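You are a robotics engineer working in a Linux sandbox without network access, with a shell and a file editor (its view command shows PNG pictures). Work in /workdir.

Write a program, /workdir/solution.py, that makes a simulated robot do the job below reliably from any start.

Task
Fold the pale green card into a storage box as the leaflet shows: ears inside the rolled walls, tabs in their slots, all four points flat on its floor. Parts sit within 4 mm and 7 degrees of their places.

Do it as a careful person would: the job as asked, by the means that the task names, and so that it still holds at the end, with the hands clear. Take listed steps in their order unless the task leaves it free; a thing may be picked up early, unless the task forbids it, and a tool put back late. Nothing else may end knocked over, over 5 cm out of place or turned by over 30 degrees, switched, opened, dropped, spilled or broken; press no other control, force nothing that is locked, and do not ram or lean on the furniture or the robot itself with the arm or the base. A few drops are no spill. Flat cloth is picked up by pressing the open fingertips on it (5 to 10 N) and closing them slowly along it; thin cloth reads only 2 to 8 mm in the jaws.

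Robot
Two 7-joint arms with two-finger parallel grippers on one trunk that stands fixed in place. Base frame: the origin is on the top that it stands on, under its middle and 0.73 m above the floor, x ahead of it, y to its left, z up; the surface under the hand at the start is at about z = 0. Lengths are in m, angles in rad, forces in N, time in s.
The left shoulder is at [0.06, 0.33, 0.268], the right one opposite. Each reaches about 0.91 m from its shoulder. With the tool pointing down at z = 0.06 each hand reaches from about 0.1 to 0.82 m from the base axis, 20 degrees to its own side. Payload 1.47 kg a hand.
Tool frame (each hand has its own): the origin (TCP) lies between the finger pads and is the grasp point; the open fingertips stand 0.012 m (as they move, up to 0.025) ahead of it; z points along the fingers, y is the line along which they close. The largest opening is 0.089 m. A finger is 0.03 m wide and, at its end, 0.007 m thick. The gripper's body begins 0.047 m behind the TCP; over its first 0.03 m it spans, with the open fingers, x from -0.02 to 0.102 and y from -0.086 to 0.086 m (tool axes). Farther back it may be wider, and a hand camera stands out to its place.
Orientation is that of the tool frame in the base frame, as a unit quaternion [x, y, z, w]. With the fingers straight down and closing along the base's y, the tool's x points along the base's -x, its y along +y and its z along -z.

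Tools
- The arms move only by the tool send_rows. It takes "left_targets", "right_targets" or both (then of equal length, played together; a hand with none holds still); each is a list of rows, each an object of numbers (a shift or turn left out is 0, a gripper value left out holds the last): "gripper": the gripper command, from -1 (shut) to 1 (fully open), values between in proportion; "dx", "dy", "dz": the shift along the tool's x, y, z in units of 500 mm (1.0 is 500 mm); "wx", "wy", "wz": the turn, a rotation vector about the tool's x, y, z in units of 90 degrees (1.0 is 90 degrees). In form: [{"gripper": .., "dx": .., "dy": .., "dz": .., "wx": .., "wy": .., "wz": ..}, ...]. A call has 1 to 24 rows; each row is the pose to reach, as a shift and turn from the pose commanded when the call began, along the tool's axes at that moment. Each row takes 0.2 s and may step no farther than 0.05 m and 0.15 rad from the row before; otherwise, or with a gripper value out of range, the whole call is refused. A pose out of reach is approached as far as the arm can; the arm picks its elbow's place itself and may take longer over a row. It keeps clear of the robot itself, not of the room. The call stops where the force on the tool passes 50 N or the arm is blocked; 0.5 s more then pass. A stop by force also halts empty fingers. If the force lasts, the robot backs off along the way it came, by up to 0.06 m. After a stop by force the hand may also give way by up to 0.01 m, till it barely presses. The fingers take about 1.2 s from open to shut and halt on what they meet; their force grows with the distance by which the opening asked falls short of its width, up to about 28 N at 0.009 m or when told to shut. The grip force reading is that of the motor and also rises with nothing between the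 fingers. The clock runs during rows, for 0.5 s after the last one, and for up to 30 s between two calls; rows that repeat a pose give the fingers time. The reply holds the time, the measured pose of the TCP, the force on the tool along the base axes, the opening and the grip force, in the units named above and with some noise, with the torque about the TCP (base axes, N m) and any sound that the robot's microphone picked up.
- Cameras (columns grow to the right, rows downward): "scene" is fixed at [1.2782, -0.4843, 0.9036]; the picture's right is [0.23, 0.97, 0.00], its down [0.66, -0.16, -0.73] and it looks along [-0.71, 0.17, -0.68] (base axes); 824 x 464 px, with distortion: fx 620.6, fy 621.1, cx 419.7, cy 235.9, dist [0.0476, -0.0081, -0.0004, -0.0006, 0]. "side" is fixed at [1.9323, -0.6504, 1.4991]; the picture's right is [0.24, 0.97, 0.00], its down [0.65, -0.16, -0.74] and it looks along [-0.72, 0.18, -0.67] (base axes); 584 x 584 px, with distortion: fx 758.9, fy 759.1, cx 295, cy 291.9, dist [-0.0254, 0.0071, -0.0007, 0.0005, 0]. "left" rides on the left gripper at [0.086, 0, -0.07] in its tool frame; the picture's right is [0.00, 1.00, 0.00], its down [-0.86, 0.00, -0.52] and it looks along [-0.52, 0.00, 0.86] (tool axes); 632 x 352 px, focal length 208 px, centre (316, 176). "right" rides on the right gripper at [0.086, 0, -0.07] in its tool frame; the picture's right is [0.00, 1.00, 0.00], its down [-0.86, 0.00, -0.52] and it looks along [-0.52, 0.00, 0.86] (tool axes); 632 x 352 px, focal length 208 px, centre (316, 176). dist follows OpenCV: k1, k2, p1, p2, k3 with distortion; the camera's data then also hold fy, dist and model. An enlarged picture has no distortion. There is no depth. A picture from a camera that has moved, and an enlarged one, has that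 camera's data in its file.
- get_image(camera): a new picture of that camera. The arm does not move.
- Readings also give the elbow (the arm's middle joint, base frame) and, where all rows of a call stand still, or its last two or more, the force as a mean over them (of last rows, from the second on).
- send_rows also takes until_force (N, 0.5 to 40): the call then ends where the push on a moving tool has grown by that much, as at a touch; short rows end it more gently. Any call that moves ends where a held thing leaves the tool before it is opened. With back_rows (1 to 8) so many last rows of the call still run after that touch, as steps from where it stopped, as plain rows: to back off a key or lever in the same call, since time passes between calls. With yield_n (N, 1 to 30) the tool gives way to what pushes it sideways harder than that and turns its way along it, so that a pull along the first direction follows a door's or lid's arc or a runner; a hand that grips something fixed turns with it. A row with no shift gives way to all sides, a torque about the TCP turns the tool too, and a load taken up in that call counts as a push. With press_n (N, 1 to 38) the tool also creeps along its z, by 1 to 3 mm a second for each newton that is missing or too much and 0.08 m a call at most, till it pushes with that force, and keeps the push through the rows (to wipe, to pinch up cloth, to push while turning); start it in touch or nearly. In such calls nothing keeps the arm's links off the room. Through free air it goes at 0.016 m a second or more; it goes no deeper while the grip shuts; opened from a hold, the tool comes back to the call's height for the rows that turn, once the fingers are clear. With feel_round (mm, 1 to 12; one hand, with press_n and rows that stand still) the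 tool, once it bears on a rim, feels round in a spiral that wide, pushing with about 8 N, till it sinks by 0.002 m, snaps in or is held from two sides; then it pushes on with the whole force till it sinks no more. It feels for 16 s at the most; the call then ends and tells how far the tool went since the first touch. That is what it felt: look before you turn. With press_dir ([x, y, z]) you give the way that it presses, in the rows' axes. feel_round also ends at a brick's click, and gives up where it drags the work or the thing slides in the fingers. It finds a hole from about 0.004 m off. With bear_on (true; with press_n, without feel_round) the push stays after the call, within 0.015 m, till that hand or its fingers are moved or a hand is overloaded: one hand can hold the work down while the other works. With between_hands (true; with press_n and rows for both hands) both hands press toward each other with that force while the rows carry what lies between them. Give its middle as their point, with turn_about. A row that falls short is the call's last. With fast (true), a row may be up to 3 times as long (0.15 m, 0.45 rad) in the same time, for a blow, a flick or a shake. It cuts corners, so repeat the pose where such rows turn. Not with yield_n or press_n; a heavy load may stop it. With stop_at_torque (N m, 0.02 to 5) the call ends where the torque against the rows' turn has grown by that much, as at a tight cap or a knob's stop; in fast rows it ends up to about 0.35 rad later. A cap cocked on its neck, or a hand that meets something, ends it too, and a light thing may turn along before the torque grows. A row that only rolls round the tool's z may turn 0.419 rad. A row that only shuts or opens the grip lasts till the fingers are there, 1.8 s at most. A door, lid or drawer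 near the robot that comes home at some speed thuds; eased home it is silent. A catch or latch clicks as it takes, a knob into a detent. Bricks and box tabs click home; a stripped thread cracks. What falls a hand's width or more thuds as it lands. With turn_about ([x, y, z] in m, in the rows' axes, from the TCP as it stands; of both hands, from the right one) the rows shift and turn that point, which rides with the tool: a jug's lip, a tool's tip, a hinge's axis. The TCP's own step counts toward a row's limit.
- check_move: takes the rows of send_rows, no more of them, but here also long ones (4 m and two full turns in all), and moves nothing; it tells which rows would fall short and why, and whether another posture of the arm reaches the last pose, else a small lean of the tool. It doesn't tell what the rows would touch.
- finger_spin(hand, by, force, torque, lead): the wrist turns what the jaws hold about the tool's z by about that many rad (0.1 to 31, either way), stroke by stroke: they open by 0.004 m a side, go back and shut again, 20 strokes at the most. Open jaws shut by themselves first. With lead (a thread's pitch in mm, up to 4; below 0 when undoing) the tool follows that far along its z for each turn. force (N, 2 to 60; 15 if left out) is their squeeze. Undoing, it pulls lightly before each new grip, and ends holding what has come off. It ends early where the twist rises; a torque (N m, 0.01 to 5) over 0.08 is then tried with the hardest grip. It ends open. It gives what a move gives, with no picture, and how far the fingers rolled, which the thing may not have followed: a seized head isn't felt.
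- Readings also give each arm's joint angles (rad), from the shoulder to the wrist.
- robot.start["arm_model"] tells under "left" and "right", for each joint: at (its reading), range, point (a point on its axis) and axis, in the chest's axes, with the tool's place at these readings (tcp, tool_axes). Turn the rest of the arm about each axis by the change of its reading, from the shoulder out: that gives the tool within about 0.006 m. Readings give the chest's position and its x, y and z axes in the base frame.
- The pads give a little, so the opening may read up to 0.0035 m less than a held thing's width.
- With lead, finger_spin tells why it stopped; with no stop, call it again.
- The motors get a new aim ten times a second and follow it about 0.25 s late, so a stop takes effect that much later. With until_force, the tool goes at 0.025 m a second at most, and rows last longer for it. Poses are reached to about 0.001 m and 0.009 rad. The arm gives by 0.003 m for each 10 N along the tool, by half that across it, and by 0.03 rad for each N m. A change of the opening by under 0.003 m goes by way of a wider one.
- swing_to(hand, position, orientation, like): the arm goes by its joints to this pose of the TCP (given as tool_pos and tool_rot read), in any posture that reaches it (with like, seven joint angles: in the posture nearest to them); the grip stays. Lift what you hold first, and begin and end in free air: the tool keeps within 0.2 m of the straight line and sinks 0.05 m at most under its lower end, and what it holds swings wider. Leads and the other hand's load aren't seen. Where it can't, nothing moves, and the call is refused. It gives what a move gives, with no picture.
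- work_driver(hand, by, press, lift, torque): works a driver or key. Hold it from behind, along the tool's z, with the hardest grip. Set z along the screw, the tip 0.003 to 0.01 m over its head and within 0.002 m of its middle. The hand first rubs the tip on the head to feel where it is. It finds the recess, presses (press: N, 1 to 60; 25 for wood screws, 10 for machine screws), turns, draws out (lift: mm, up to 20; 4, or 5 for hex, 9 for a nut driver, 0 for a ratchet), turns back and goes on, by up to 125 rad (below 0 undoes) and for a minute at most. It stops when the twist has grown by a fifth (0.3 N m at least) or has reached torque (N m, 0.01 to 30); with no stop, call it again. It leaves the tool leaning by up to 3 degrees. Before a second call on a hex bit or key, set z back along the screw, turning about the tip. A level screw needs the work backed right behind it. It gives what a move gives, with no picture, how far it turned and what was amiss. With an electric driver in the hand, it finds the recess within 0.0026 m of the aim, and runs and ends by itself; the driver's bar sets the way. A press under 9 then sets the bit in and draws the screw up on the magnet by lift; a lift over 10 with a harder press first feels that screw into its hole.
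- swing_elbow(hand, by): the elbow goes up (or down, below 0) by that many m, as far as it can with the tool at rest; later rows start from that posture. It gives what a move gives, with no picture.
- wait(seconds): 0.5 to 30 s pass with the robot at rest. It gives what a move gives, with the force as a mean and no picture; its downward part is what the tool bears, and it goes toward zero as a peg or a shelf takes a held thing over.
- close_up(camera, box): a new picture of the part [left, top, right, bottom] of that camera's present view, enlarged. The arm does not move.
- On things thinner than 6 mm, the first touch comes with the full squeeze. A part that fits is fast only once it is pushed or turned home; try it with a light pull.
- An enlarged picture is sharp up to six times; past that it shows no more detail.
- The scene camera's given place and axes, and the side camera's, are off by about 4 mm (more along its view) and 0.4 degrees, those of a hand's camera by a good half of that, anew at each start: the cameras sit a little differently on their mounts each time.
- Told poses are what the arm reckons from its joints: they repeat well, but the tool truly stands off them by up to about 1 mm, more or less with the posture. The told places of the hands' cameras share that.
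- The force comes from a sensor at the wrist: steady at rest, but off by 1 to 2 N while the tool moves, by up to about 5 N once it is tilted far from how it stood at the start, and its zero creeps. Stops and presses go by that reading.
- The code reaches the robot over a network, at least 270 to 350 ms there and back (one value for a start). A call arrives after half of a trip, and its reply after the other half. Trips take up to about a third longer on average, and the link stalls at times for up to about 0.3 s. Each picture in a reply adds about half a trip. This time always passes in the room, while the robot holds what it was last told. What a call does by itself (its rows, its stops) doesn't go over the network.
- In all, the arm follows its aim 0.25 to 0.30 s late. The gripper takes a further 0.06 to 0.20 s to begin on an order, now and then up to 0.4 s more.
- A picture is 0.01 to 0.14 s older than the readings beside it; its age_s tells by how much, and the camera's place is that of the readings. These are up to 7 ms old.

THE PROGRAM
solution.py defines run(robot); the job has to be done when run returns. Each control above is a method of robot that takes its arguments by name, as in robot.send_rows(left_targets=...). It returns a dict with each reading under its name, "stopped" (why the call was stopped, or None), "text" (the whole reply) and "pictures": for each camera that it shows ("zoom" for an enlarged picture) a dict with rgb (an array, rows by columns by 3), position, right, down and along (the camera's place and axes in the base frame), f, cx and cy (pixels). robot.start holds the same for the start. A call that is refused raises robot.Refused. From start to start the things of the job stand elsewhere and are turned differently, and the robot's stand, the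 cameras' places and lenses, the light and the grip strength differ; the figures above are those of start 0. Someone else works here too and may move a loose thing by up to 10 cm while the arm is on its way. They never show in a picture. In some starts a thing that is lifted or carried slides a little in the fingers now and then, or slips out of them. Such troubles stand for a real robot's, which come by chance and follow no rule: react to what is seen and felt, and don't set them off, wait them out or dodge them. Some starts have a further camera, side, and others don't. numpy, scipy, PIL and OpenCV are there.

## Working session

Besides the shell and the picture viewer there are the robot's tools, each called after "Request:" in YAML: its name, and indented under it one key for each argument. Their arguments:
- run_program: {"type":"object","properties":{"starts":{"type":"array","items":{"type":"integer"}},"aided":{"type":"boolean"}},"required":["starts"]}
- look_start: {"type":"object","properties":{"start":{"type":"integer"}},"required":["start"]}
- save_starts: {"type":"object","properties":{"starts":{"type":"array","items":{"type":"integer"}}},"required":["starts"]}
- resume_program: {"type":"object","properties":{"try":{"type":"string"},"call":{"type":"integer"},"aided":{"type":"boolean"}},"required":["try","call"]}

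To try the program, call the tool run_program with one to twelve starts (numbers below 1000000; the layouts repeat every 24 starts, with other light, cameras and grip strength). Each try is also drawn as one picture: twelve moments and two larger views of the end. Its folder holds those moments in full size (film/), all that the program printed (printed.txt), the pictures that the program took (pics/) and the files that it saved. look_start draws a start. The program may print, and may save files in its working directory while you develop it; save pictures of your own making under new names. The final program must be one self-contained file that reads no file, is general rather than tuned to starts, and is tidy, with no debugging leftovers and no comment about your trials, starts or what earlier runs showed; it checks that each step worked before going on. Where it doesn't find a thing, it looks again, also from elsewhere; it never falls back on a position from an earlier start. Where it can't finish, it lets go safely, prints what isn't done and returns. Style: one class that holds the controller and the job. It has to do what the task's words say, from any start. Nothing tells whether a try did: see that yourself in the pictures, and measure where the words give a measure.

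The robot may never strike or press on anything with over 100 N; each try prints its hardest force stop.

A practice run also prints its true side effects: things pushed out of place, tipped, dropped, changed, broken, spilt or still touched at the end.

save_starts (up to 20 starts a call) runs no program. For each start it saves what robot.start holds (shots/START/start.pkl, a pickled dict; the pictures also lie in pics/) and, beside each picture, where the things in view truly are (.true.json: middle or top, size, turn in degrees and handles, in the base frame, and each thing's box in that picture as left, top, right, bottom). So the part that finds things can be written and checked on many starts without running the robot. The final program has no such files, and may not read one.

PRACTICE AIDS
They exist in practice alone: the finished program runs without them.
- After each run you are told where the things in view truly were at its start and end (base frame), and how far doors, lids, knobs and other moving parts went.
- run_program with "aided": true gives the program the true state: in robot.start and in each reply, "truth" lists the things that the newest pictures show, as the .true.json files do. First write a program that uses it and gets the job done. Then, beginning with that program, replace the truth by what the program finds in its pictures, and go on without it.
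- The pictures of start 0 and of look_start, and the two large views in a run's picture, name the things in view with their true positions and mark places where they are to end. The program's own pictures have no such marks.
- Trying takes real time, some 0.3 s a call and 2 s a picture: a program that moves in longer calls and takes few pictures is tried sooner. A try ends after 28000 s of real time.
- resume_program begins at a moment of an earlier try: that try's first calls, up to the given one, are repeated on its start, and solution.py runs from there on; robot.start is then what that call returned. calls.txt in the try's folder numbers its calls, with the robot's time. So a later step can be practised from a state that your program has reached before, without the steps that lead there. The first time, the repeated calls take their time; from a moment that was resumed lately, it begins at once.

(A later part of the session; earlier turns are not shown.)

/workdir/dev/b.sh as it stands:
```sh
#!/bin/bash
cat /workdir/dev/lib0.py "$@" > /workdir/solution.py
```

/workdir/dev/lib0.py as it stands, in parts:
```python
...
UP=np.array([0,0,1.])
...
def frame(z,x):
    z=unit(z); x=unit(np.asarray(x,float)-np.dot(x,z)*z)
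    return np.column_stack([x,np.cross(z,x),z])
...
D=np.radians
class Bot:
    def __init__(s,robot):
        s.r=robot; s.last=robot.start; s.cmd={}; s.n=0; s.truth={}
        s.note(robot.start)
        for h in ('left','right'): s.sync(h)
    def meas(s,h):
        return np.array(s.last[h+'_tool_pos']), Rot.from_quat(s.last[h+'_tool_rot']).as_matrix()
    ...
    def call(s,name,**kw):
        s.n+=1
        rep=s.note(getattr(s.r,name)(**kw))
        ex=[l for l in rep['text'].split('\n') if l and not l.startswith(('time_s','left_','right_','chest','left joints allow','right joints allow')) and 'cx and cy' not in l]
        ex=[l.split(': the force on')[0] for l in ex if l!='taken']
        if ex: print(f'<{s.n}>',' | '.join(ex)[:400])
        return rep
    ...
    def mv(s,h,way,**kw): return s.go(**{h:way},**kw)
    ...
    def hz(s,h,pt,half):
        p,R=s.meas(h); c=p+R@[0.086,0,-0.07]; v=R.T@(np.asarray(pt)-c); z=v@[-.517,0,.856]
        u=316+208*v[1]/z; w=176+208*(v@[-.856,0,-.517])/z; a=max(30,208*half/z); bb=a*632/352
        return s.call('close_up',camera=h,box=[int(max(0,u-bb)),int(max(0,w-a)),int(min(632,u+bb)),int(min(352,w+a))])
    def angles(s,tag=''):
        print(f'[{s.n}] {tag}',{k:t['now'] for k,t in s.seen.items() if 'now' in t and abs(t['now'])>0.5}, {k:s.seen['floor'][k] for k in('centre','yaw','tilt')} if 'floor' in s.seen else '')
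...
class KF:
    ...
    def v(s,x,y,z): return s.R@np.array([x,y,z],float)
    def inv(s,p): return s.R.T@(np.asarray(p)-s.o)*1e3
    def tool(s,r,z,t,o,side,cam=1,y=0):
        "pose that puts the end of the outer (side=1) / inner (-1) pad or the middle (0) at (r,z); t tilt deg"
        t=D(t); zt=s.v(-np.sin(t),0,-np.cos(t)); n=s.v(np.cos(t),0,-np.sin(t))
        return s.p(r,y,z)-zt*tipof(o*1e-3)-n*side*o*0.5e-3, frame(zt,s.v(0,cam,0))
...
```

View /workdir/pics/m.png

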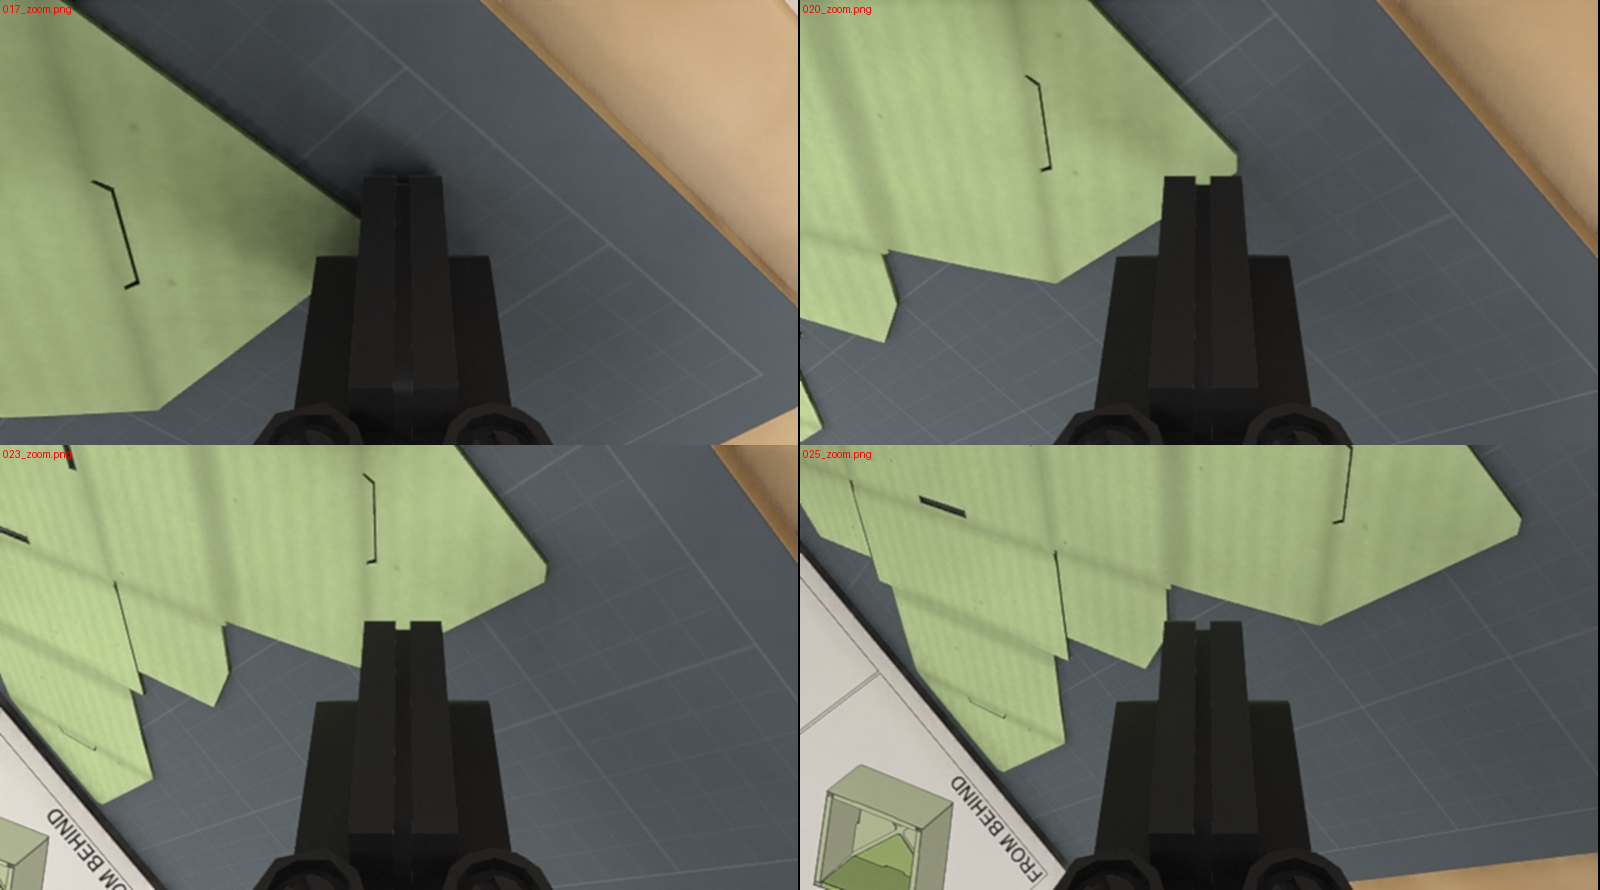

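View /workdir/pics/leaf.png

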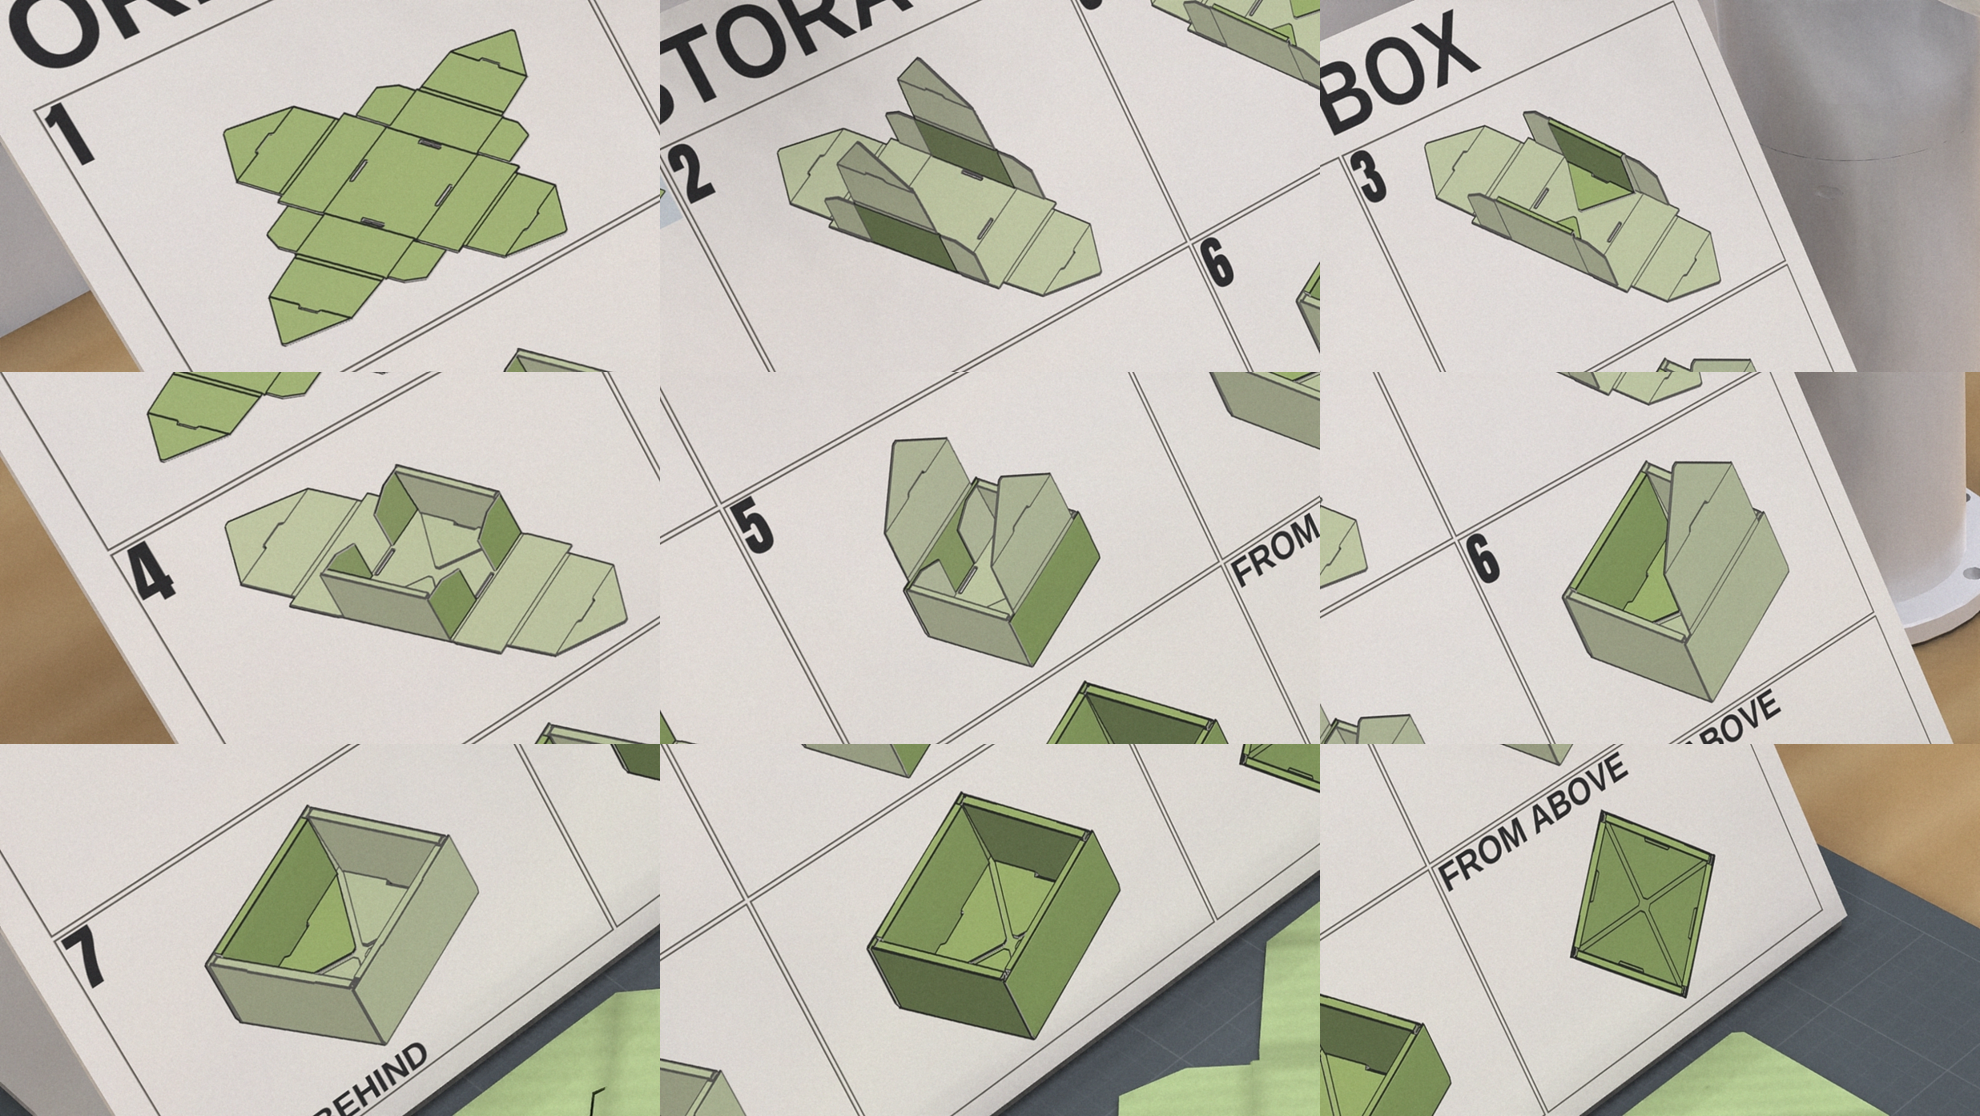

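View /workdir/pics/card.png

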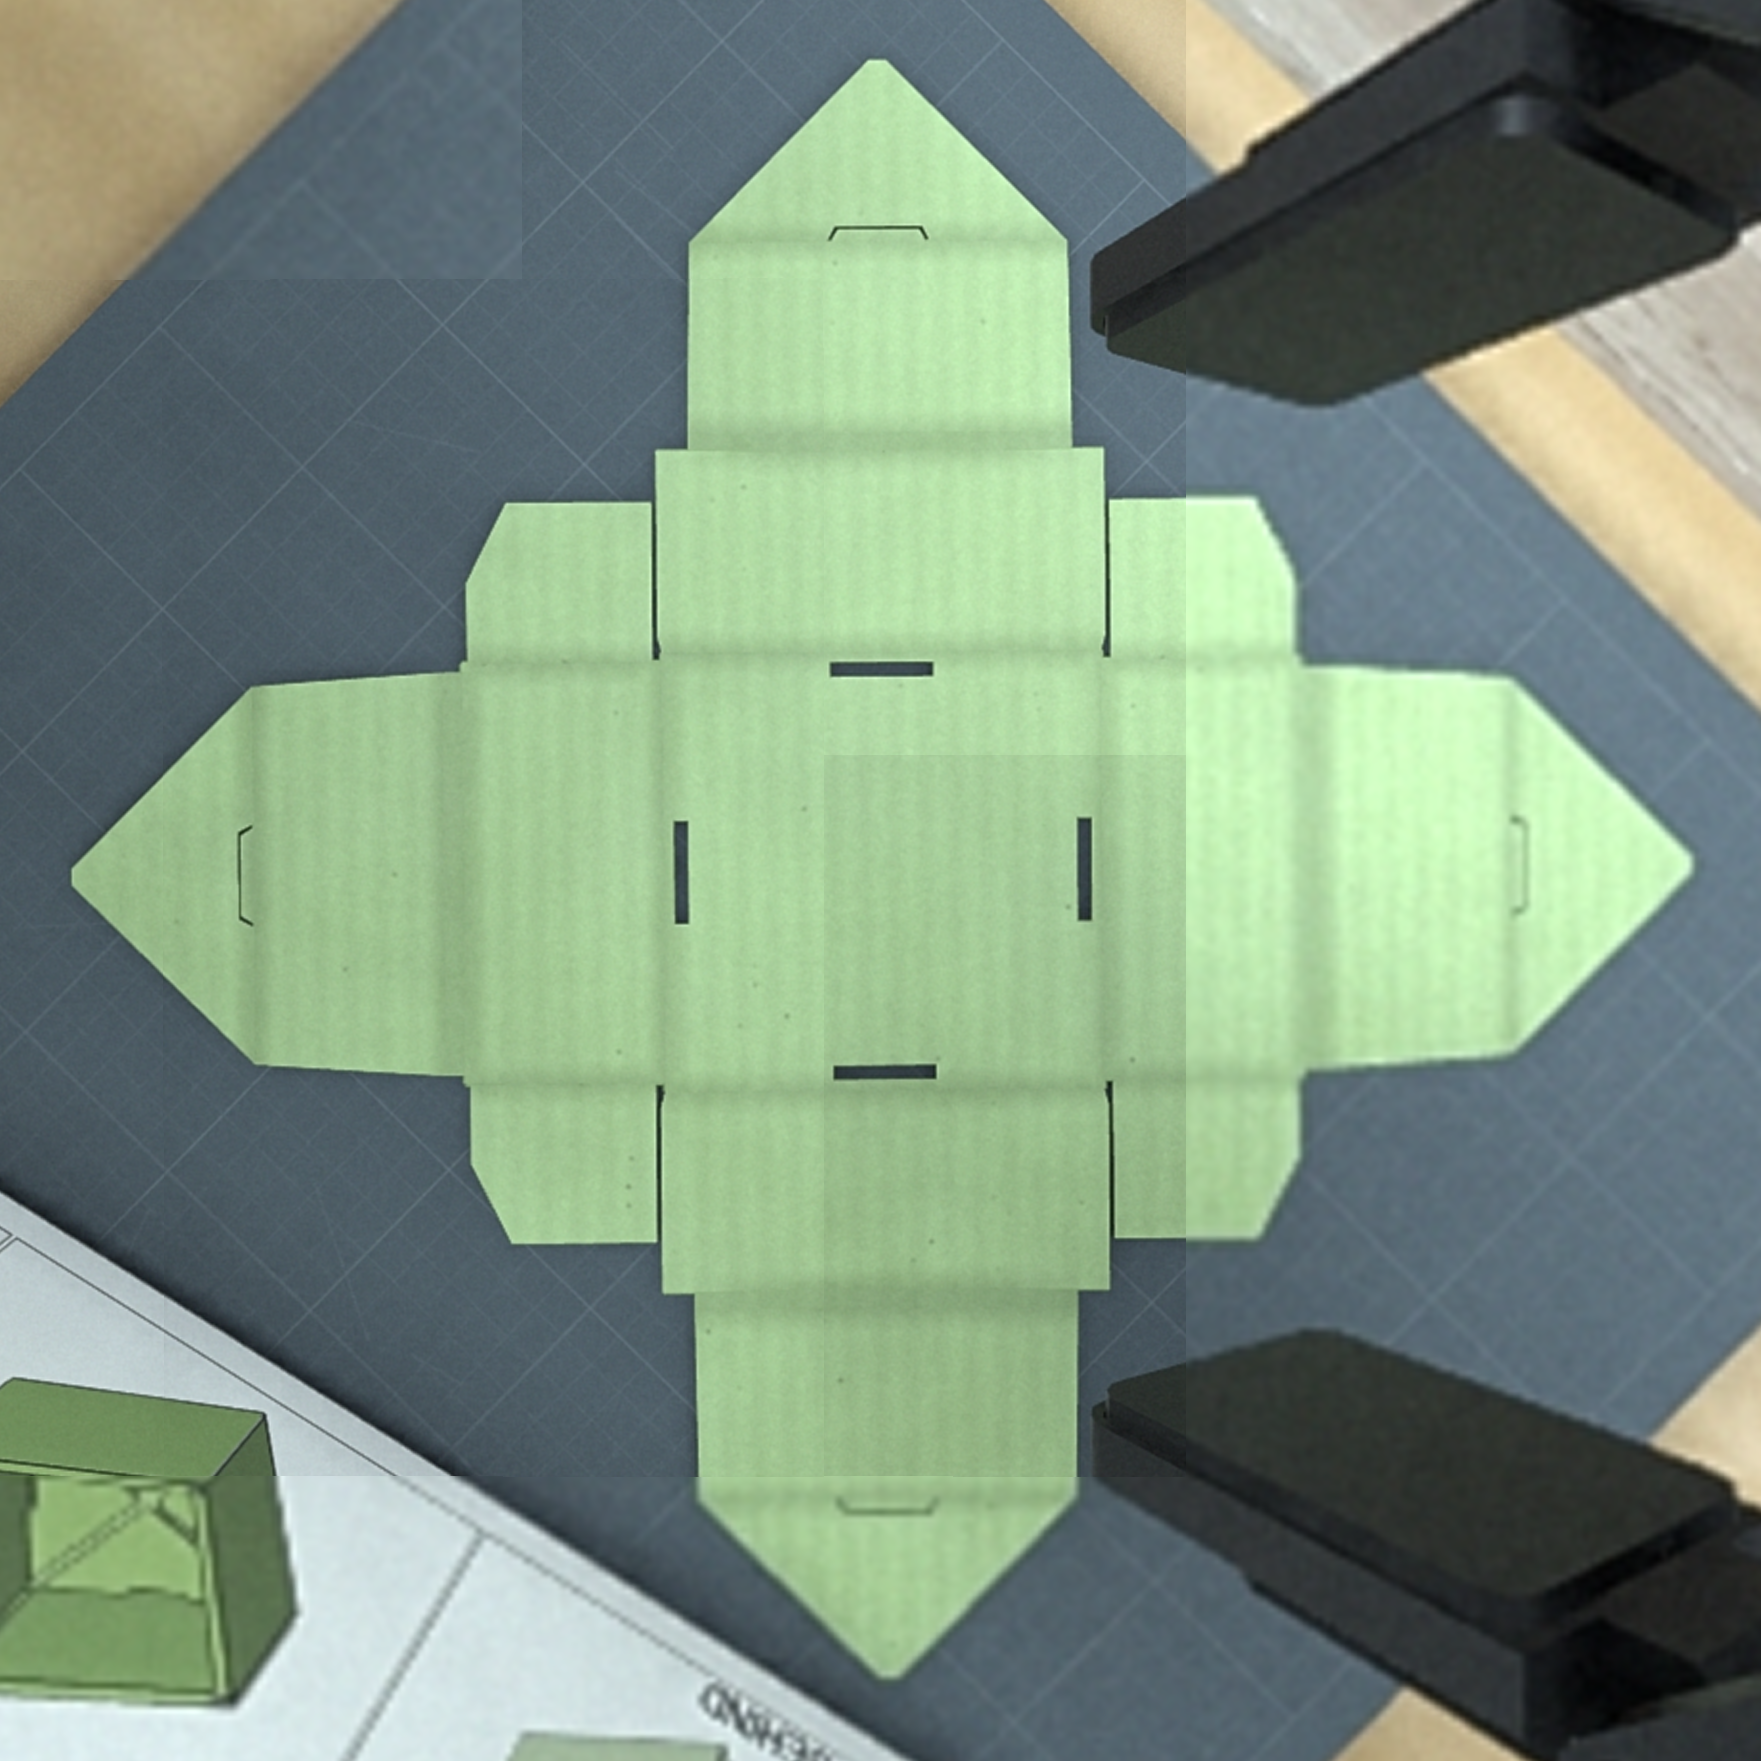

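```bash
cd /workdir; cat dev/e5.py | head -5 >/dev/null; tail -32 runs/010_start2/solution.py; cat runs/010_start2/printed.txt | cut -c1-200; python3 - <<'E'
import json,glob
for s in range(24):
    T={}
    for f in glob.glob(f'shots/{s}/pics/*.true.json'):
        d=json.load(open(f)); d=d['things'] if isinstance(d,dict) else d
        for t in d: T[t['name']]=t
    print(s,[(k[-8:],t.get('centre') or t.get('top'),t.get('yaw')) for k,t in T.items() if 'wall' not in k and 'rim' not in k and 'point' not in k and 'ear' not in k])
E
```

```text
    def mv(s,h,way,**kw): return s.go(**{h:way},**kw)
    def grip(s,h,g): return s.mv(h,[(*s.cmd[h],g)])
    def show(s,h,tag=''):
        p,R=s.meas(h); L=s.last
        print(f"[{s.n}] {tag} {h} t={L['time_s']} p={p} err={(p-s.cmd[h][0])*1e3} rerr={np.degrees(logm(R@s.cmd[h][1].T)).round(2)} F={L[h+'_force']} M={L[h+'_moment']} o={L[h+'_opening']} gf={L[h+'_gripper_force']}")
    def zoom(s,cam,pt,half):
        c=s.r.start['pictures'][cam] if cam in ('scene','side') else None
        v=np.asarray(pt)-c['position']; z=v@c['along']
        u=c['cx']+c['f']*(v@c['right'])/z; w=c['cy']+c['f']*(v@c['down'])/z
        H,W=c['rgb'].shape[:2]; a=c['f']*half/z; b=a*W/H
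        box=[int(max(0,u-b)),int(max(0,w-a)),int(min(W,u+b)),int(min(H,w+a))]
        return s.call('close_up',camera=cam,box=box)
    def angles(s,tag=''):
        print(f'[{s.n}] {tag}',{k:t['now'] for k,t in s.seen.items() if 'now' in t and abs(t['now'])>0.5}, {k:s.seen['floor'][k] for k in('centre','yaw','tilt')} if 'floor' in s.seen else '')
def run(robot):
    b=Bot(robot)
    T=b.truth; c=np.array(T['floor']['centre']); yaw=D(T['floor']['yaw']-180)
    ex=rz(yaw)[:,0]; ey=rz(yaw)[:,1]
    P=lambda x,y,z: np.array([c[0],c[1],0])+x*ex+y*ey+[0,0,z]
    R0=frame([0,0,-1],-ex)
    pr,Rr=b.cmd['right']; h='right'
    b.mv('left',[([0.4,0.25,0.3],R0,-1)])
    b.mv('right',[(pr+[0.06,0.06,0],Rr,-1),(P(0,0,0.15),R0)])
    for tag,R,g,tip in (('open',R0,1,0.012),('rollx',rotv(ex*D(-20))@R0,-1,0.025),('rolly',rotv(ey*D(20))@R0,-1,0.025)):
        c[:]=b.truth['floor']['centre']
        o=-R[:,2]*tip
        b.mv(h,[(P(0,0,0.05)+o,R,g)]*7+[(P(0,0,0.022)+o,R,g)])
        b.mv(h,[(P(0,0,0.0)+o,R)],until_force=2,step=0.001); b.show(h,tag)
        b.mv(h,[b.cmd[h]]*4,press_n=4); p=b.cmd[h][0]
        b.mv(h,[(p+0.02*ey,R)],press_n=4,step=0.002); b.show(h,tag)
        b.zoom('scene',P(0,0,0.02),0.1); b.angles()
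        b.mv(h,[(b.cmd[h][0]+[0,0,0.03],R)])
<4> stopped in row 13 (right hand): the force on the tool changed by as much as was asked; the commanded pose now lies on the row's line, as far along as the tool got
[4] open right t=12.4 p=[ 0.5121 -0.332   0.0233] err=[0. 0. 0.] rerr=[0. 0. 0.] F=[0.3, -0.3, 0.4] M=[0.09, 0.03, 0.01] o=0.0888 gf=0.1
[6] open right t=17.0 p=[ 0.5132 -0.3142  0.0228] err=[0. 0. 0.] rerr=[0. 0. 0.] F=[0.1, -2.9, 4.8] M=[-0.09, 0.05, 0.02] o=0.0895 gf=1.5
[7]  {} {'centre': [0.512, -0.331, 0.01], 'yaw': 178.0, 'tilt': 0}
<10> stopped in row 12 (right hand): the force on the tool changed by as much as was asked; the commanded pose now lies on the row's line, as far along as the tool got
[10] rollx right t=24.9 p=[ 0.5118 -0.3213  0.0347] err=[0. 0. 0.] rerr=[0. 0. 0.] F=[-0.1, 0.0, 0.4] M=[0.02, 0.03, 0.01] o=0.0 gf=18.1
[12] rollx right t=29.5 p=[ 0.5138 -0.3046  0.0342] err=[0. 0. 0.] rerr=[0. 0. 0.] F=[0.0, -3.7, 5.4] M=[-0.09, 0.02, 0.03] o=0.0 gf=18.8
[13]  {} {'centre': [0.512, -0.331, 0.01], 'yaw': 178.0, 'tilt': 0}
OFF right 0.004980963762164907 [-1.696, -0.925, 1.824, 2.197, 0.74, 0.895, 2.854]
<16> stopped in row 10 (right hand): the force on the tool changed by as much as was asked; the commanded pose now lies on the row's line, as far along as the tool got
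[16] rolly right t=37.1 p=[ 0.5213 -0.332   0.039 ] err=[0. 0. 0.] rerr=[0. 0. 0.] F=[0.1, -0.3, 0.5] M=[0.07, 0.06, -0.02] o=0.0 gf=17.0
[18] rolly right t=41.8 p=[ 0.5209 -0.3132  0.0388] err=[0. 0. 0.] rerr=[0. 0. 0.] F=[0.4, -2.6, 3.6] M=[0.02, 0.06, -0.03] o=0.0 gf=17.4
[19]  {} {'centre': [0.512, -0.331, 0.01], 'yaw': 178.0, 'tilt': 0}
0 [('rage box', [0.513, -0.325, 0.01], -179.0), (' leaflet', [0.342, -0.506, 0.142], 136.0), ('ox board', [0.456, -0.385, 0.005], 136.0)]
1 [('rage box', [0.385, 0.436, 0.01], -91.0), ('ox board', [0.442, 0.377, 0.005], -136.0)]
2 [('rage box', [0.512, -0.332, 0.01], 178.0), (' leaflet', [0.331, -0.502, 0.142], 133.0), ('ox board', [0.452, -0.388, 0.005], 133.0)]
3 [('rage box', [0.519, -0.34, 0.01], 178.0), (' leaflet', [0.339, -0.511, 0.142], 133.0), ('ox board', [0.459, -0.397, 0.005], 133.0)]
4 [('rage box', [0.4, 0.457, 0.01], -93.0), (' leaflet', [0.565, 0.272, 0.142], -138.0), ('ox board', [0.455, 0.396, 0.005], -138.0)]
5 [('rage box', [0.525, -0.328, 0.01], 179.0), (' leaflet', [0.347, -0.502, 0.142], 134.0), ('ox board', [0.466, -0.386, 0.005], 134.0)]
6 [('rage box', [0.514, -0.325, 0.01], -177.0), (' leaflet', [0.348, -0.511, 0.142], 138.0), ('ox board', [0.459, -0.387, 0.005], 138.0)]
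7 [('rage box', [0.515, -0.316, 0.01], -176.0), (' leaflet', [0.353, -0.505, 0.142], 139.0), ('ox board', [0.462, -0.379, 0.005], 139.0)]
8 [('rage box', [0.525, -0.328, 0.01], -178.0), (' leaflet', [0.356, -0.511, 0.142], 137.0), ('ox board', [0.469, -0.389, 0.005], 137.0)]
9 [('rage box', [0.417, 0.476, 0.01], -87.0), ('ox board', [0.478, 0.42, 0.005], -132.0), (' leaflet', [0.602, 0.309, 0.142], -132.0)]
10 [('rage box', [0.385, 0.438, 0.01], -91.0), (' leaflet', [0.558, 0.26, 0.142], -136.0), ('ox board', [0.442, 0.379, 0.005], -136.0)]
11 [('rage box', [0.499, -0.318, 0.01], -179.0), (' leaflet', [0.326, -0.497, 0.142], 136.0), ('ox board', [0.441, -0.377, 0.005], 136.0)]
12 [('rage box', [0.526, -0.318, 0.01], -179.0), (' leaflet', [0.354, -0.498, 0.142], 136.0), ('ox board', [0.469, -0.378, 0.005], 136.0)]
13 [('rage box', [0.401, 0.444, 0.01], -93.0), ('ox board', [0.456, 0.383, 0.005], -138.0)]
14 [('rage box', [0.529, -0.314, 0.01], -178.0), (' leaflet', [0.358, -0.495, 0.142], 137.0), ('ox board', [0.472, -0.374, 0.005], 137.0)]
15 [('rage box', [0.52, -0.322, 0.01], -179.0), (' leaflet', [0.348, -0.502, 0.142], 136.0), ('ox board', [0.463, -0.382, 0.005], 136.0)]
16 [('rage box', [0.326, 0.427, 0.01], 4.0), (' leaflet', [0.583, 0.271, 0.142], -133.0), ('ox board', [0.461, 0.385, 0.005], -133.0)]
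17 [('rage box', [0.567, -0.343, 0.01], 179.0), (' leaflet', [0.389, -0.516, 0.142], 134.0), ('ox board', [0.508, -0.401, 0.005], 134.0)]
18 [('rage box', [0.529, -0.325, 0.01], -178.0), (' leaflet', [0.359, -0.506, 0.142], 137.0), ('ox board', [0.473, -0.385, 0.005], 137.0)]
19 [('rage box', [0.367, 0.455, 0.01], -89.0), (' leaflet', [0.545, 0.281, 0.142], -134.0), ('ox board', [0.426, 0.397, 0.005], -134.0)]
20 [('rage box', [0.511, -0.322, 0.01], -176.0), (' leaflet', [0.348, -0.51, 0.142], 139.0), ('ox board', [0.457, -0.384, 0.005], 139.0)]
21 [('rage box', [0.532, -0.355, 0.01], 177.0), (' leaflet', [0.346, -0.52, 0.142], 132.0), ('ox board', [0.47, -0.41, 0.005], 132.0)]
22 [('rage box', [0.555, -0.271, 0.01], -3.0), (' leaflet', [0.372, -0.496, 0.142], 135.0), ('ox board', [0.49, -0.379, 0.005], 135.0)]
23 [('rage box', [0.38, 0.469, 0.01], -91.0), (' leaflet', [0.553, 0.291, 0.142], -136.0)]
```

```bash
cd /workdir
python3 - <<'E'
import re
s=open('dev/lib0.py').read()
s=s.replace("""        c=s.r.start['pictures'][cam] if cam in ('scene','side') else None
""","""        if cam not in s.cams: s.cams[cam]=s.r.start['pictures'].get(cam) or s.call('get_image',camera=cam)['pictures'][cam]
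        c=s.cams[cam]
""").replace("s.n=0; s.truth={}","s.n=0; s.truth={}; s.cams={}")
open('dev/lib0.py','w').write(s)
E
cat > dev/e8.py <<'E'
def run(robot):
    b=Bot(robot); W,H='left','right'
    print([k for k in robot.start])
    K=KF([0.385,0.436],D(89))
    cam=1
    def fin(r,z,t):
        p,R=K.tool(r,z,t,0,0,cam); return p+0.007*K.v(np.cos(D(t)),0,-np.sin(D(t))),R
    def look(tag,half=0.04):
        p,R=b.meas(W); b.hz(W,p+R[:,2]*0.025,half); b.angles(tag)
    def at(tag):
        p,R=b.meas(W); q=K.inv(p+R[:,2]*0.0244-0.007*R[:,1]*np.sign(R[:,1]@K.v(1,0,0)))
        print(tag,q.round(1),'F',(K.R.T@np.array(b.last.get(W+'_mean force',b.last[W+'_force']))).round(2))
    b.mv(W,[(*fin(210,40,0),-1),fin(210,6,0)]); at('pre')
    b.mv(W,[fin(210,-5,0)],until_force=1.5,step=0.001); at('touch')
    dz=(b.cmd[W][0]-fin(210,0,0)[0])[2]*1e3; print('dz',dz)
    for over in (0.5,1.5,3):
        b.mv(W,[fin(207,dz+3,0)]+[fin(207,dz-0.8,0)]*4); at('down')
        b.mv(W,[fin(202-over,dz-0.8,0)]+[fin(202-over,dz-0.8,0)]*4,step=0.001); at(f'in{over}')
        b.mv(W,[fin(202-over,dz+0.5,0)]*4,step=0.001); at('0.5')
        b.mv(W,[fin(202-over-0.2,dz+3,0)]*4,step=0.001); at('3')
        b.mv(W,[fin(202-over-0.6,dz+10,0)]*4,step=0.002); at('10'); look('10')
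        b.mv(W,[fin(207,dz+10,0)]*2,step=0.003)
    look('end')
E
dev/b.sh dev/e8.py
```

```text
(no output)
```

Request:
resume_program:
  try: "012_start1"
  call: 8
  aided: true

```text
start 1: the program ran to its end; ended at 61 s after 24 calls; force stops 0; side effects: storage is still touched; picture: runs/014_start1/film.png
truly, at the start (base frame, m): pale green storage box middle [0.385, 0.436, 0.01], turned -91.0 degrees; pale green storage box left wall middle [0.386, 0.516, 0.01], turned to -0.0 degrees (shut 90.0, open 0.0); pale green storage box left rim middle [0.386, 0.543, 0.01], turned to -0.0 degrees (shut 90.0, open 0.0); pale green storage box left near ear middle [0.458, 0.514, 0.01], turned to -0.0 degrees (shut 90.0, open 0.0); pale green storage box left inner wall middle [0.387, 0.569, 0.01], turned to -0.0 degrees (shut 90.0, open 0.0); pale green storage box back wall middle [0.465, 0.435, 0.01], turned to -0.0 degrees (shut 90.0, open 0.0); pale green storage box left far ear middle [0.314, 0.516, 0.01], turned to -0.0 degrees (shut 90.0, open 0.0); pale green storage box back rim middle [0.492, 0.434, 0.01], turned to -0.0 degrees (shut 90.0, open 0.0); pale green storage box left point middle [0.387, 0.61, 0.01], turned to -0.0 degrees (shut -90.0, open 0.0); pale green storage box front wall middle [0.305, 0.437, 0.01], turned to -0.0 degrees (shut 90.0, open 0.0); pale green storage box back inner wall middle [0.519, 0.434, 0.01], turned to -0.0 degrees (shut 90.0, open 0.0); storage box board middle [0.442, 0.377, 0.005], turned -136.0 degrees; pale green storage box front rim middle [0.277, 0.437, 0.01], turned to -0.0 degrees (shut 90.0, open 0.0); pale green storage box right wall middle [0.384, 0.356, 0.01],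 turned to -0.0 degrees (shut 90.0, open 0.0); pale green storage box right far ear middle [0.456, 0.355, 0.01], turned to -0.0 degrees (shut 90.0, open 0.0); pale green storage box front inner wall middle [0.251, 0.438, 0.01], turned to -0.0 degrees (shut 90.0, open 0.0)
truly, at the end (base frame, m): pale green storage box middle [0.385, 0.436, 0.01], turned -91.0 degrees; pale green storage box right wall middle [0.384, 0.356, 0.01], turned to 0.0 degrees (shut 90.0, open 0.0); pale green storage box left point middle [0.387, 0.61, 0.01], turned to -0.0 degrees (shut -90.0, open 0.0); pale green storage box right rim middle [0.383, 0.329, 0.01], turned to -0.0 degrees (shut 90.0, open 0.0); storage box board middle [0.442, 0.377, 0.005], turned -136.0 degrees; pale green storage box right near ear middle [0.312, 0.358, 0.01], turned to 0.0 degrees (shut 90.0, open 0.0); pale green storage box right far ear middle [0.456, 0.356, 0.01], turned to 0.0 degrees (shut 90.0, open 0.0); pale green storage box left inner wall middle [0.387, 0.57, 0.01], turned to 0.0 degrees (shut 90.0, open 0.0); pale green storage box right inner wall middle [0.383, 0.302, 0.01], turned to -0.0 degrees (shut 90.0, open 0.0); pale green storage box front wall middle [0.305, 0.437, 0.01], turned to 0.0 degrees (shut 90.0, open 0.0); pale green storage box back wall middle [0.465, 0.435, 0.01], turned to 0.0 degrees (shut 90.0, open 0.0); pale green storage box left rim middle [0.386, 0.544, 0.01], turned to 0.0 degrees (shut 90.0, open 0.0); pale green storage box front rim middle [0.277, 0.437, 0.01], turned to -0.0 degrees (shut 90.0, open 0.0); pale green storage box back rim middle [0.492, 0.435, 0.01], turned to -0.0 degrees (shut 90.0, open 0.0); pale green storage box right point middle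 [0.383, 0.262, 0.01], turned to 0.0 degrees (shut -90.0, open 0.0); pale green storage box left wall middle [0.386, 0.516, 0.01], turned to 0.0 degrees (shut 90.0, open 0.0)
truly, parts that move: pale green storage box left wall turns from 90 (shut) to 0 (open) degrees: -0 at the start, -0 to -0 on the way, 0 at the end; pale green storage box left rim turns from 90 (shut) to 0 (open) degrees: -0 at the start, -0 to -0 on the way, 0 at the end; pale green storage box left near ear turns from 90 (shut) to 0 (open) degrees: -0 at the start, -0 to -0 on the way, -0 at the end; pale green storage box left inner wall turns from 90 (shut) to 0 (open) degrees: -0 at the start, -0 to -0 on the way, 0 at the end; pale green storage box back wall turns from 90 (shut) to 0 (open) degrees: -0 at the start, -0 to -0 on the way, 0 at the end; pale green storage box left far ear turns from 90 (shut) to 0 (open) degrees: -0 at the start, -0 to -0 on the way, 0 at the end; pale green storage box back rim turns from 90 (shut) to 0 (open) degrees: -0 at the start, -0 to -0 on the way, -0 at the end; pale green storage box left point turns from -90 (shut) to 0 (open) degrees: -0 at the start, -0.1 to -0 on the way, -0 at the end
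['stopped', 'text', 'time_s', 'left_tool_pos', 'left_tool_rot', 'left_force', 'left_mean force', 'left_moment', 'left_opening', 'left_gripper_force', 'left_joint angles', 'left_elbow', 'right_tool_pos', 'right_tool_rot', 'right_force', 'right_mean force', 'right_still pressing with', 'right_moment', 'right_opening', 'right_gripper_force', 'right_joint angles', 'right_elbow', "right joints allow a turn about the tool's z of", 'chest position', 'chest axes', 'truth', 'pictures', 'arm_model']
pre [210.    0.1   6.1] F [0.12 0.27 0.23]
<2> stopped in row 9 (left hand)
touch [209.9  -0.3  -0.1] F [0.12 0.27 0.23]
dz -0.05863986500213858
down [206.5   0.3  -0.1] F [-1.16 -0.59  1.95]
in0.5 [202.    0.2  -0.2] F [2.27 0.98 2.44]
0.5 [201.    0.4   0.5] F [0.74 0.08 2.19]
3 [201.3   0.1   3.1] F [ 0.1   0.22 -0.07]
10 [201.1   0.2   9.7] F [ 0.04  0.33 -0.03]
[8] 10 {} {'centre': [0.385, 0.436, 0.01], 'yaw': -91.0, 'tilt': 0}
down [206.9   0.3  -0.1] F [-0.21  0.54  2.02]
in1.5 [200.6  -0.2   0.4] F [2.09 0.33 2.89]
0.5 [200.4  -0.2   1. ] F [0.75 0.45 1.91]
3 [200.3   0.2   2.6] F [0.16 0.32 0.02]
10 [199.5   0.3   9.5] F [ 0.04  0.34 -0.12]
[15] 10 {} {'centre': [0.385, 0.436, 0.01], 'yaw': -91.0, 'tilt': 0}
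down [206.4   0.1  -0.4] F [-0.78  1.09  2.61]
in3 [200.5  -0.3   0.9] F [2.55 0.72 4.05]
0.5 [198.8  -0.2   1.5] F [2.1  0.32 3.28]
3 [198.5   0.    2.9] F [ 0.07  0.4  -0.03]
10 [198.4  -0.1   9.3] F [-0.05  0.41  0.17]
[22] 10 {} {'centre': [0.385, 0.436, 0.01], 'yaw': -91.0, 'tilt': 0}
[24] end {} {'centre': [0.385, 0.436, 0.01], 'yaw': -91.0, 'tilt': 0}
```

```bash
cd /workdir; cat > dev/e9.py <<'E'
def run(robot):
    b=Bot(robot); W,H='left','right'
    K=KF([0.385,0.436],D(89))
    def fin(x,y,z,a=0):
        n=K.v(np.cos(D(a)),np.sin(D(a)),0)
        return K.p(x,y,z)+0.0244*UP+0.007*n, frame(-UP,np.cross(UP,n))
    def at(tag,a=0):
        n=K.v(np.cos(D(a)),np.sin(D(a)),0)
        p,R=b.meas(W); q=K.inv(p+R[:,2]*0.0244-0.007*n)
        print(tag,q.round(1),'F',(K.R.T@np.array(b.last.get(W+'_mean force',b.last[W+'_force']))).round(2))
    b.mv(W,[(*fin(210,0,40),-1),fin(210,0,6)]); at('pre')
    for r in (205,203,202,201,200,199,197,190,170):
        b.mv(W,[fin(r,0,4)]*3)
        b.mv(W,[fin(r,0,-0.5)]*4,step=0.001); at(r)
        b.mv(W,[fin(r,0,4)])
    b.mv(W,[fin(140,0,15,-45),fin(140,-53,15,-90)])
    for y in (-53,-50,-49,-48,-47,-46,-44):
        b.mv(W,[fin(140,y,4,-90)]*3)
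        b.mv(W,[fin(140,y,-0.5,-90)]*4,step=0.001); at(y,-90)
        b.mv(W,[fin(140,y,4,-90)])
    for y in (-52,-50,-49.5,-49,-48.5,-48,-47.5,-47,-46):
        b.mv(W,[fin(140,y,0.3,-90)]*4,step=0.002); at(f'slide{y}',-90)
    b.mv(W,[fin(140,-45,8,-90)]*4,step=0.002); at('up',-90)
    p,R=b.meas(W); b.hz(W,p+R[:,2]*0.025,0.04); b.angles()
E
dev/b.sh dev/e9.py; python3 - <<'E'
import json,glob
for s in (1,2,16):
    d=json.load(open(f'shots/{s}/pics/000_scene.true.json')); d=d['things'] if isinstance(d,dict) else d
    for t in d[:6]: print(s,t)
E
```

```text
1 {'name': 'pale green storage box', 'centre': [0.385, 0.436, 0.01], 'size': [0.11, 0.11, 0.002], 'yaw': -91.0, 'tilt': 0, 'foot_top_z': [0.009, 0.011], 'box': [355, 219, 448, 300]}
1 {'name': 'pale green storage box left wall', 'centre': [0.386, 0.516, 0.01], 'moves': 'turns', 'axis': [1.0, -0.01, 0.0], 'pivot': [0.386, 0.491, 0.01], 'now': -0.0, 'shut_open': [90.0, 0.0], 'box': [376, 279, 459, 331]}
1 {'name': 'pale green storage box left rim', 'centre': [0.386, 0.543, 0.01], 'moves': 'turns', 'axis': [1.0, -0.01, 0.0], 'pivot': [0.386, 0.541, 0.01], 'now': -0.0, 'shut_open': [90.0, 0.0], 'box': [387, 310, 458, 332]}
1 {'name': 'pale green storage box left near ear', 'centre': [0.458, 0.514, 0.01], 'handles': [[0.47, 0.504, 0.01]], 'moves': 'turns', 'axis': [-0.01, -1.0, 0.0], 'pivot': [0.438, 0.516, 0.01], 'now': -0.0, 'shut_open': [90.0, 0.0], 'box': [348, 300, 385, 334]}
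1 {'name': 'pale green storage box left inner wall', 'centre': [0.387, 0.569, 0.01], 'moves': 'turns', 'axis': [1.0, -0.01, 0.0], 'pivot': [0.386, 0.546, 0.01], 'now': -0.0, 'shut_open': [90.0, 0.0], 'box': [388, 313, 468, 363]}
1 {'name': 'pale green storage box back wall', 'centre': [0.465, 0.435, 0.01], 'moves': 'turns', 'axis': [-0.01, -1.0, 0.0], 'pivot': [0.44, 0.435, 0.01], 'now': -0.0, 'shut_open': [90.0, 0.0], 'box': [322, 237, 374, 310]}
2 {'name': 'pale green storage box', 'centre': [0.512, -0.332, 0.01], 'size': [0.11, 0.11, 0.002], 'yaw': 178.0, 'tilt': 0, 'foot_top_z': [0.009, 0.011], 'box': [347, 287, 429, 357]}
2 {'name': 'storage box leaflet', 'centre': [0.331, -0.502, 0.142], 'size': [0.42, 0.193, 0.265], 'yaw': 133.0, 'tilt': 0, 'foot_top_z': [0.009, 0.274], 'box': [53, 22, 402, 360]}
2 {'name': 'pale green storage box right far ear', 'centre': [0.431, -0.401, 0.01], 'handles': [[0.434, -0.414, 0.01]], 'moves': 'turns', 'axis': [-1.0, 0.03, 0.0], 'pivot': [0.43, -0.382, 0.01], 'now': -0.0, 'shut_open': [90.0, 0.0], 'box': [322, 269, 349, 294]}
2 {'name': 'pale green storage box back rim', 'centre': [0.509, -0.439, 0.01], 'moves': 'turns', 'axis': [-1.0, 0.03, 0.0], 'pivot': [0.509, -0.437, 0.01], 'now': -0.0, 'shut_open': [90.0, 0.0], 'box': [308, 299, 313, 355]}
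2 {'name': 'pale green storage box back inner wall', 'centre': [0.508, -0.465, 0.01], 'moves': 'turns', 'axis': [-1.0, 0.03, 0.0], 'pivot': [0.509, -0.441, 0.01], 'now': -0.0, 'shut_open': [90.0, 0.0], 'box': [271, 300, 309, 358]}
2 {'name': 'storage box board', 'centre': [0.452, -0.388, 0.005], 'size': [0.48, 0.535, 0.009], 'yaw': 133.0, 'tilt': 0, 'foot_top_z': [0.0, 0.009], 'box': [94, 180, 587, 475]}
16 {'name': 'pale green storage box', 'centre': [0.326, 0.427, 0.01], 'size': [0.11, 0.11, 0.002], 'yaw': 4.0, 'tilt': 0, 'foot_top_z': [0.009, 0.011], 'box': [318, 253, 423, 344]}
16 {'name': 'pale green storage box right far ear', 'centre': [0.4, 0.504, 0.01], 'handles': [[0.395, 0.517, 0.01]], 'moves': 'turns', 'axis': [1.0, 0.07, 0.0], 'pivot': [0.402, 0.485, 0.01], 'now': -0.0, 'shut_open': [90.0, 0.0], 'box': [354, 226, 393, 253]}
16 {'name': 'pale green storage box back wall', 'centre': [0.32, 0.507, 0.01], 'moves': 'turns', 'axis': [1.0, 0.07, 0.0], 'pivot': [0.322, 0.482, 0.01], 'now': -0.0, 'shut_open': [90.0, 0.0], 'box': [295, 236, 370, 299]}
16 {'name': 'pale green storage box back rim', 'centre': [0.318, 0.534, 0.01], 'moves': 'turns', 'axis': [1.0, 0.07, 0.0], 'pivot': [0.318, 0.532, 0.01], 'now': -0.0, 'shut_open': [90.0, 0.0], 'box': [298, 238, 345, 277]}
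16 {'name': 'pale green storage box right wall', 'centre': [0.406, 0.433, 0.01], 'moves': 'turns', 'axis': [0.07, -1.0, 0.0], 'pivot': [0.381, 0.431, 0.01], 'now': -0.0, 'shut_open': [90.0, 0.0], 'box': [372, 235, 443, 293]}
16 {'name': 'pale green storage box right rim', 'centre': [0.433, 0.435, 0.01], 'moves': 'turns', 'axis': [0.07, -1.0, 0.0], 'pivot': [0.431, 0.435, 0.01], 'now': 0.0, 'shut_open': [90.0, 0.0], 'box': [394, 234, 444, 271]}
```

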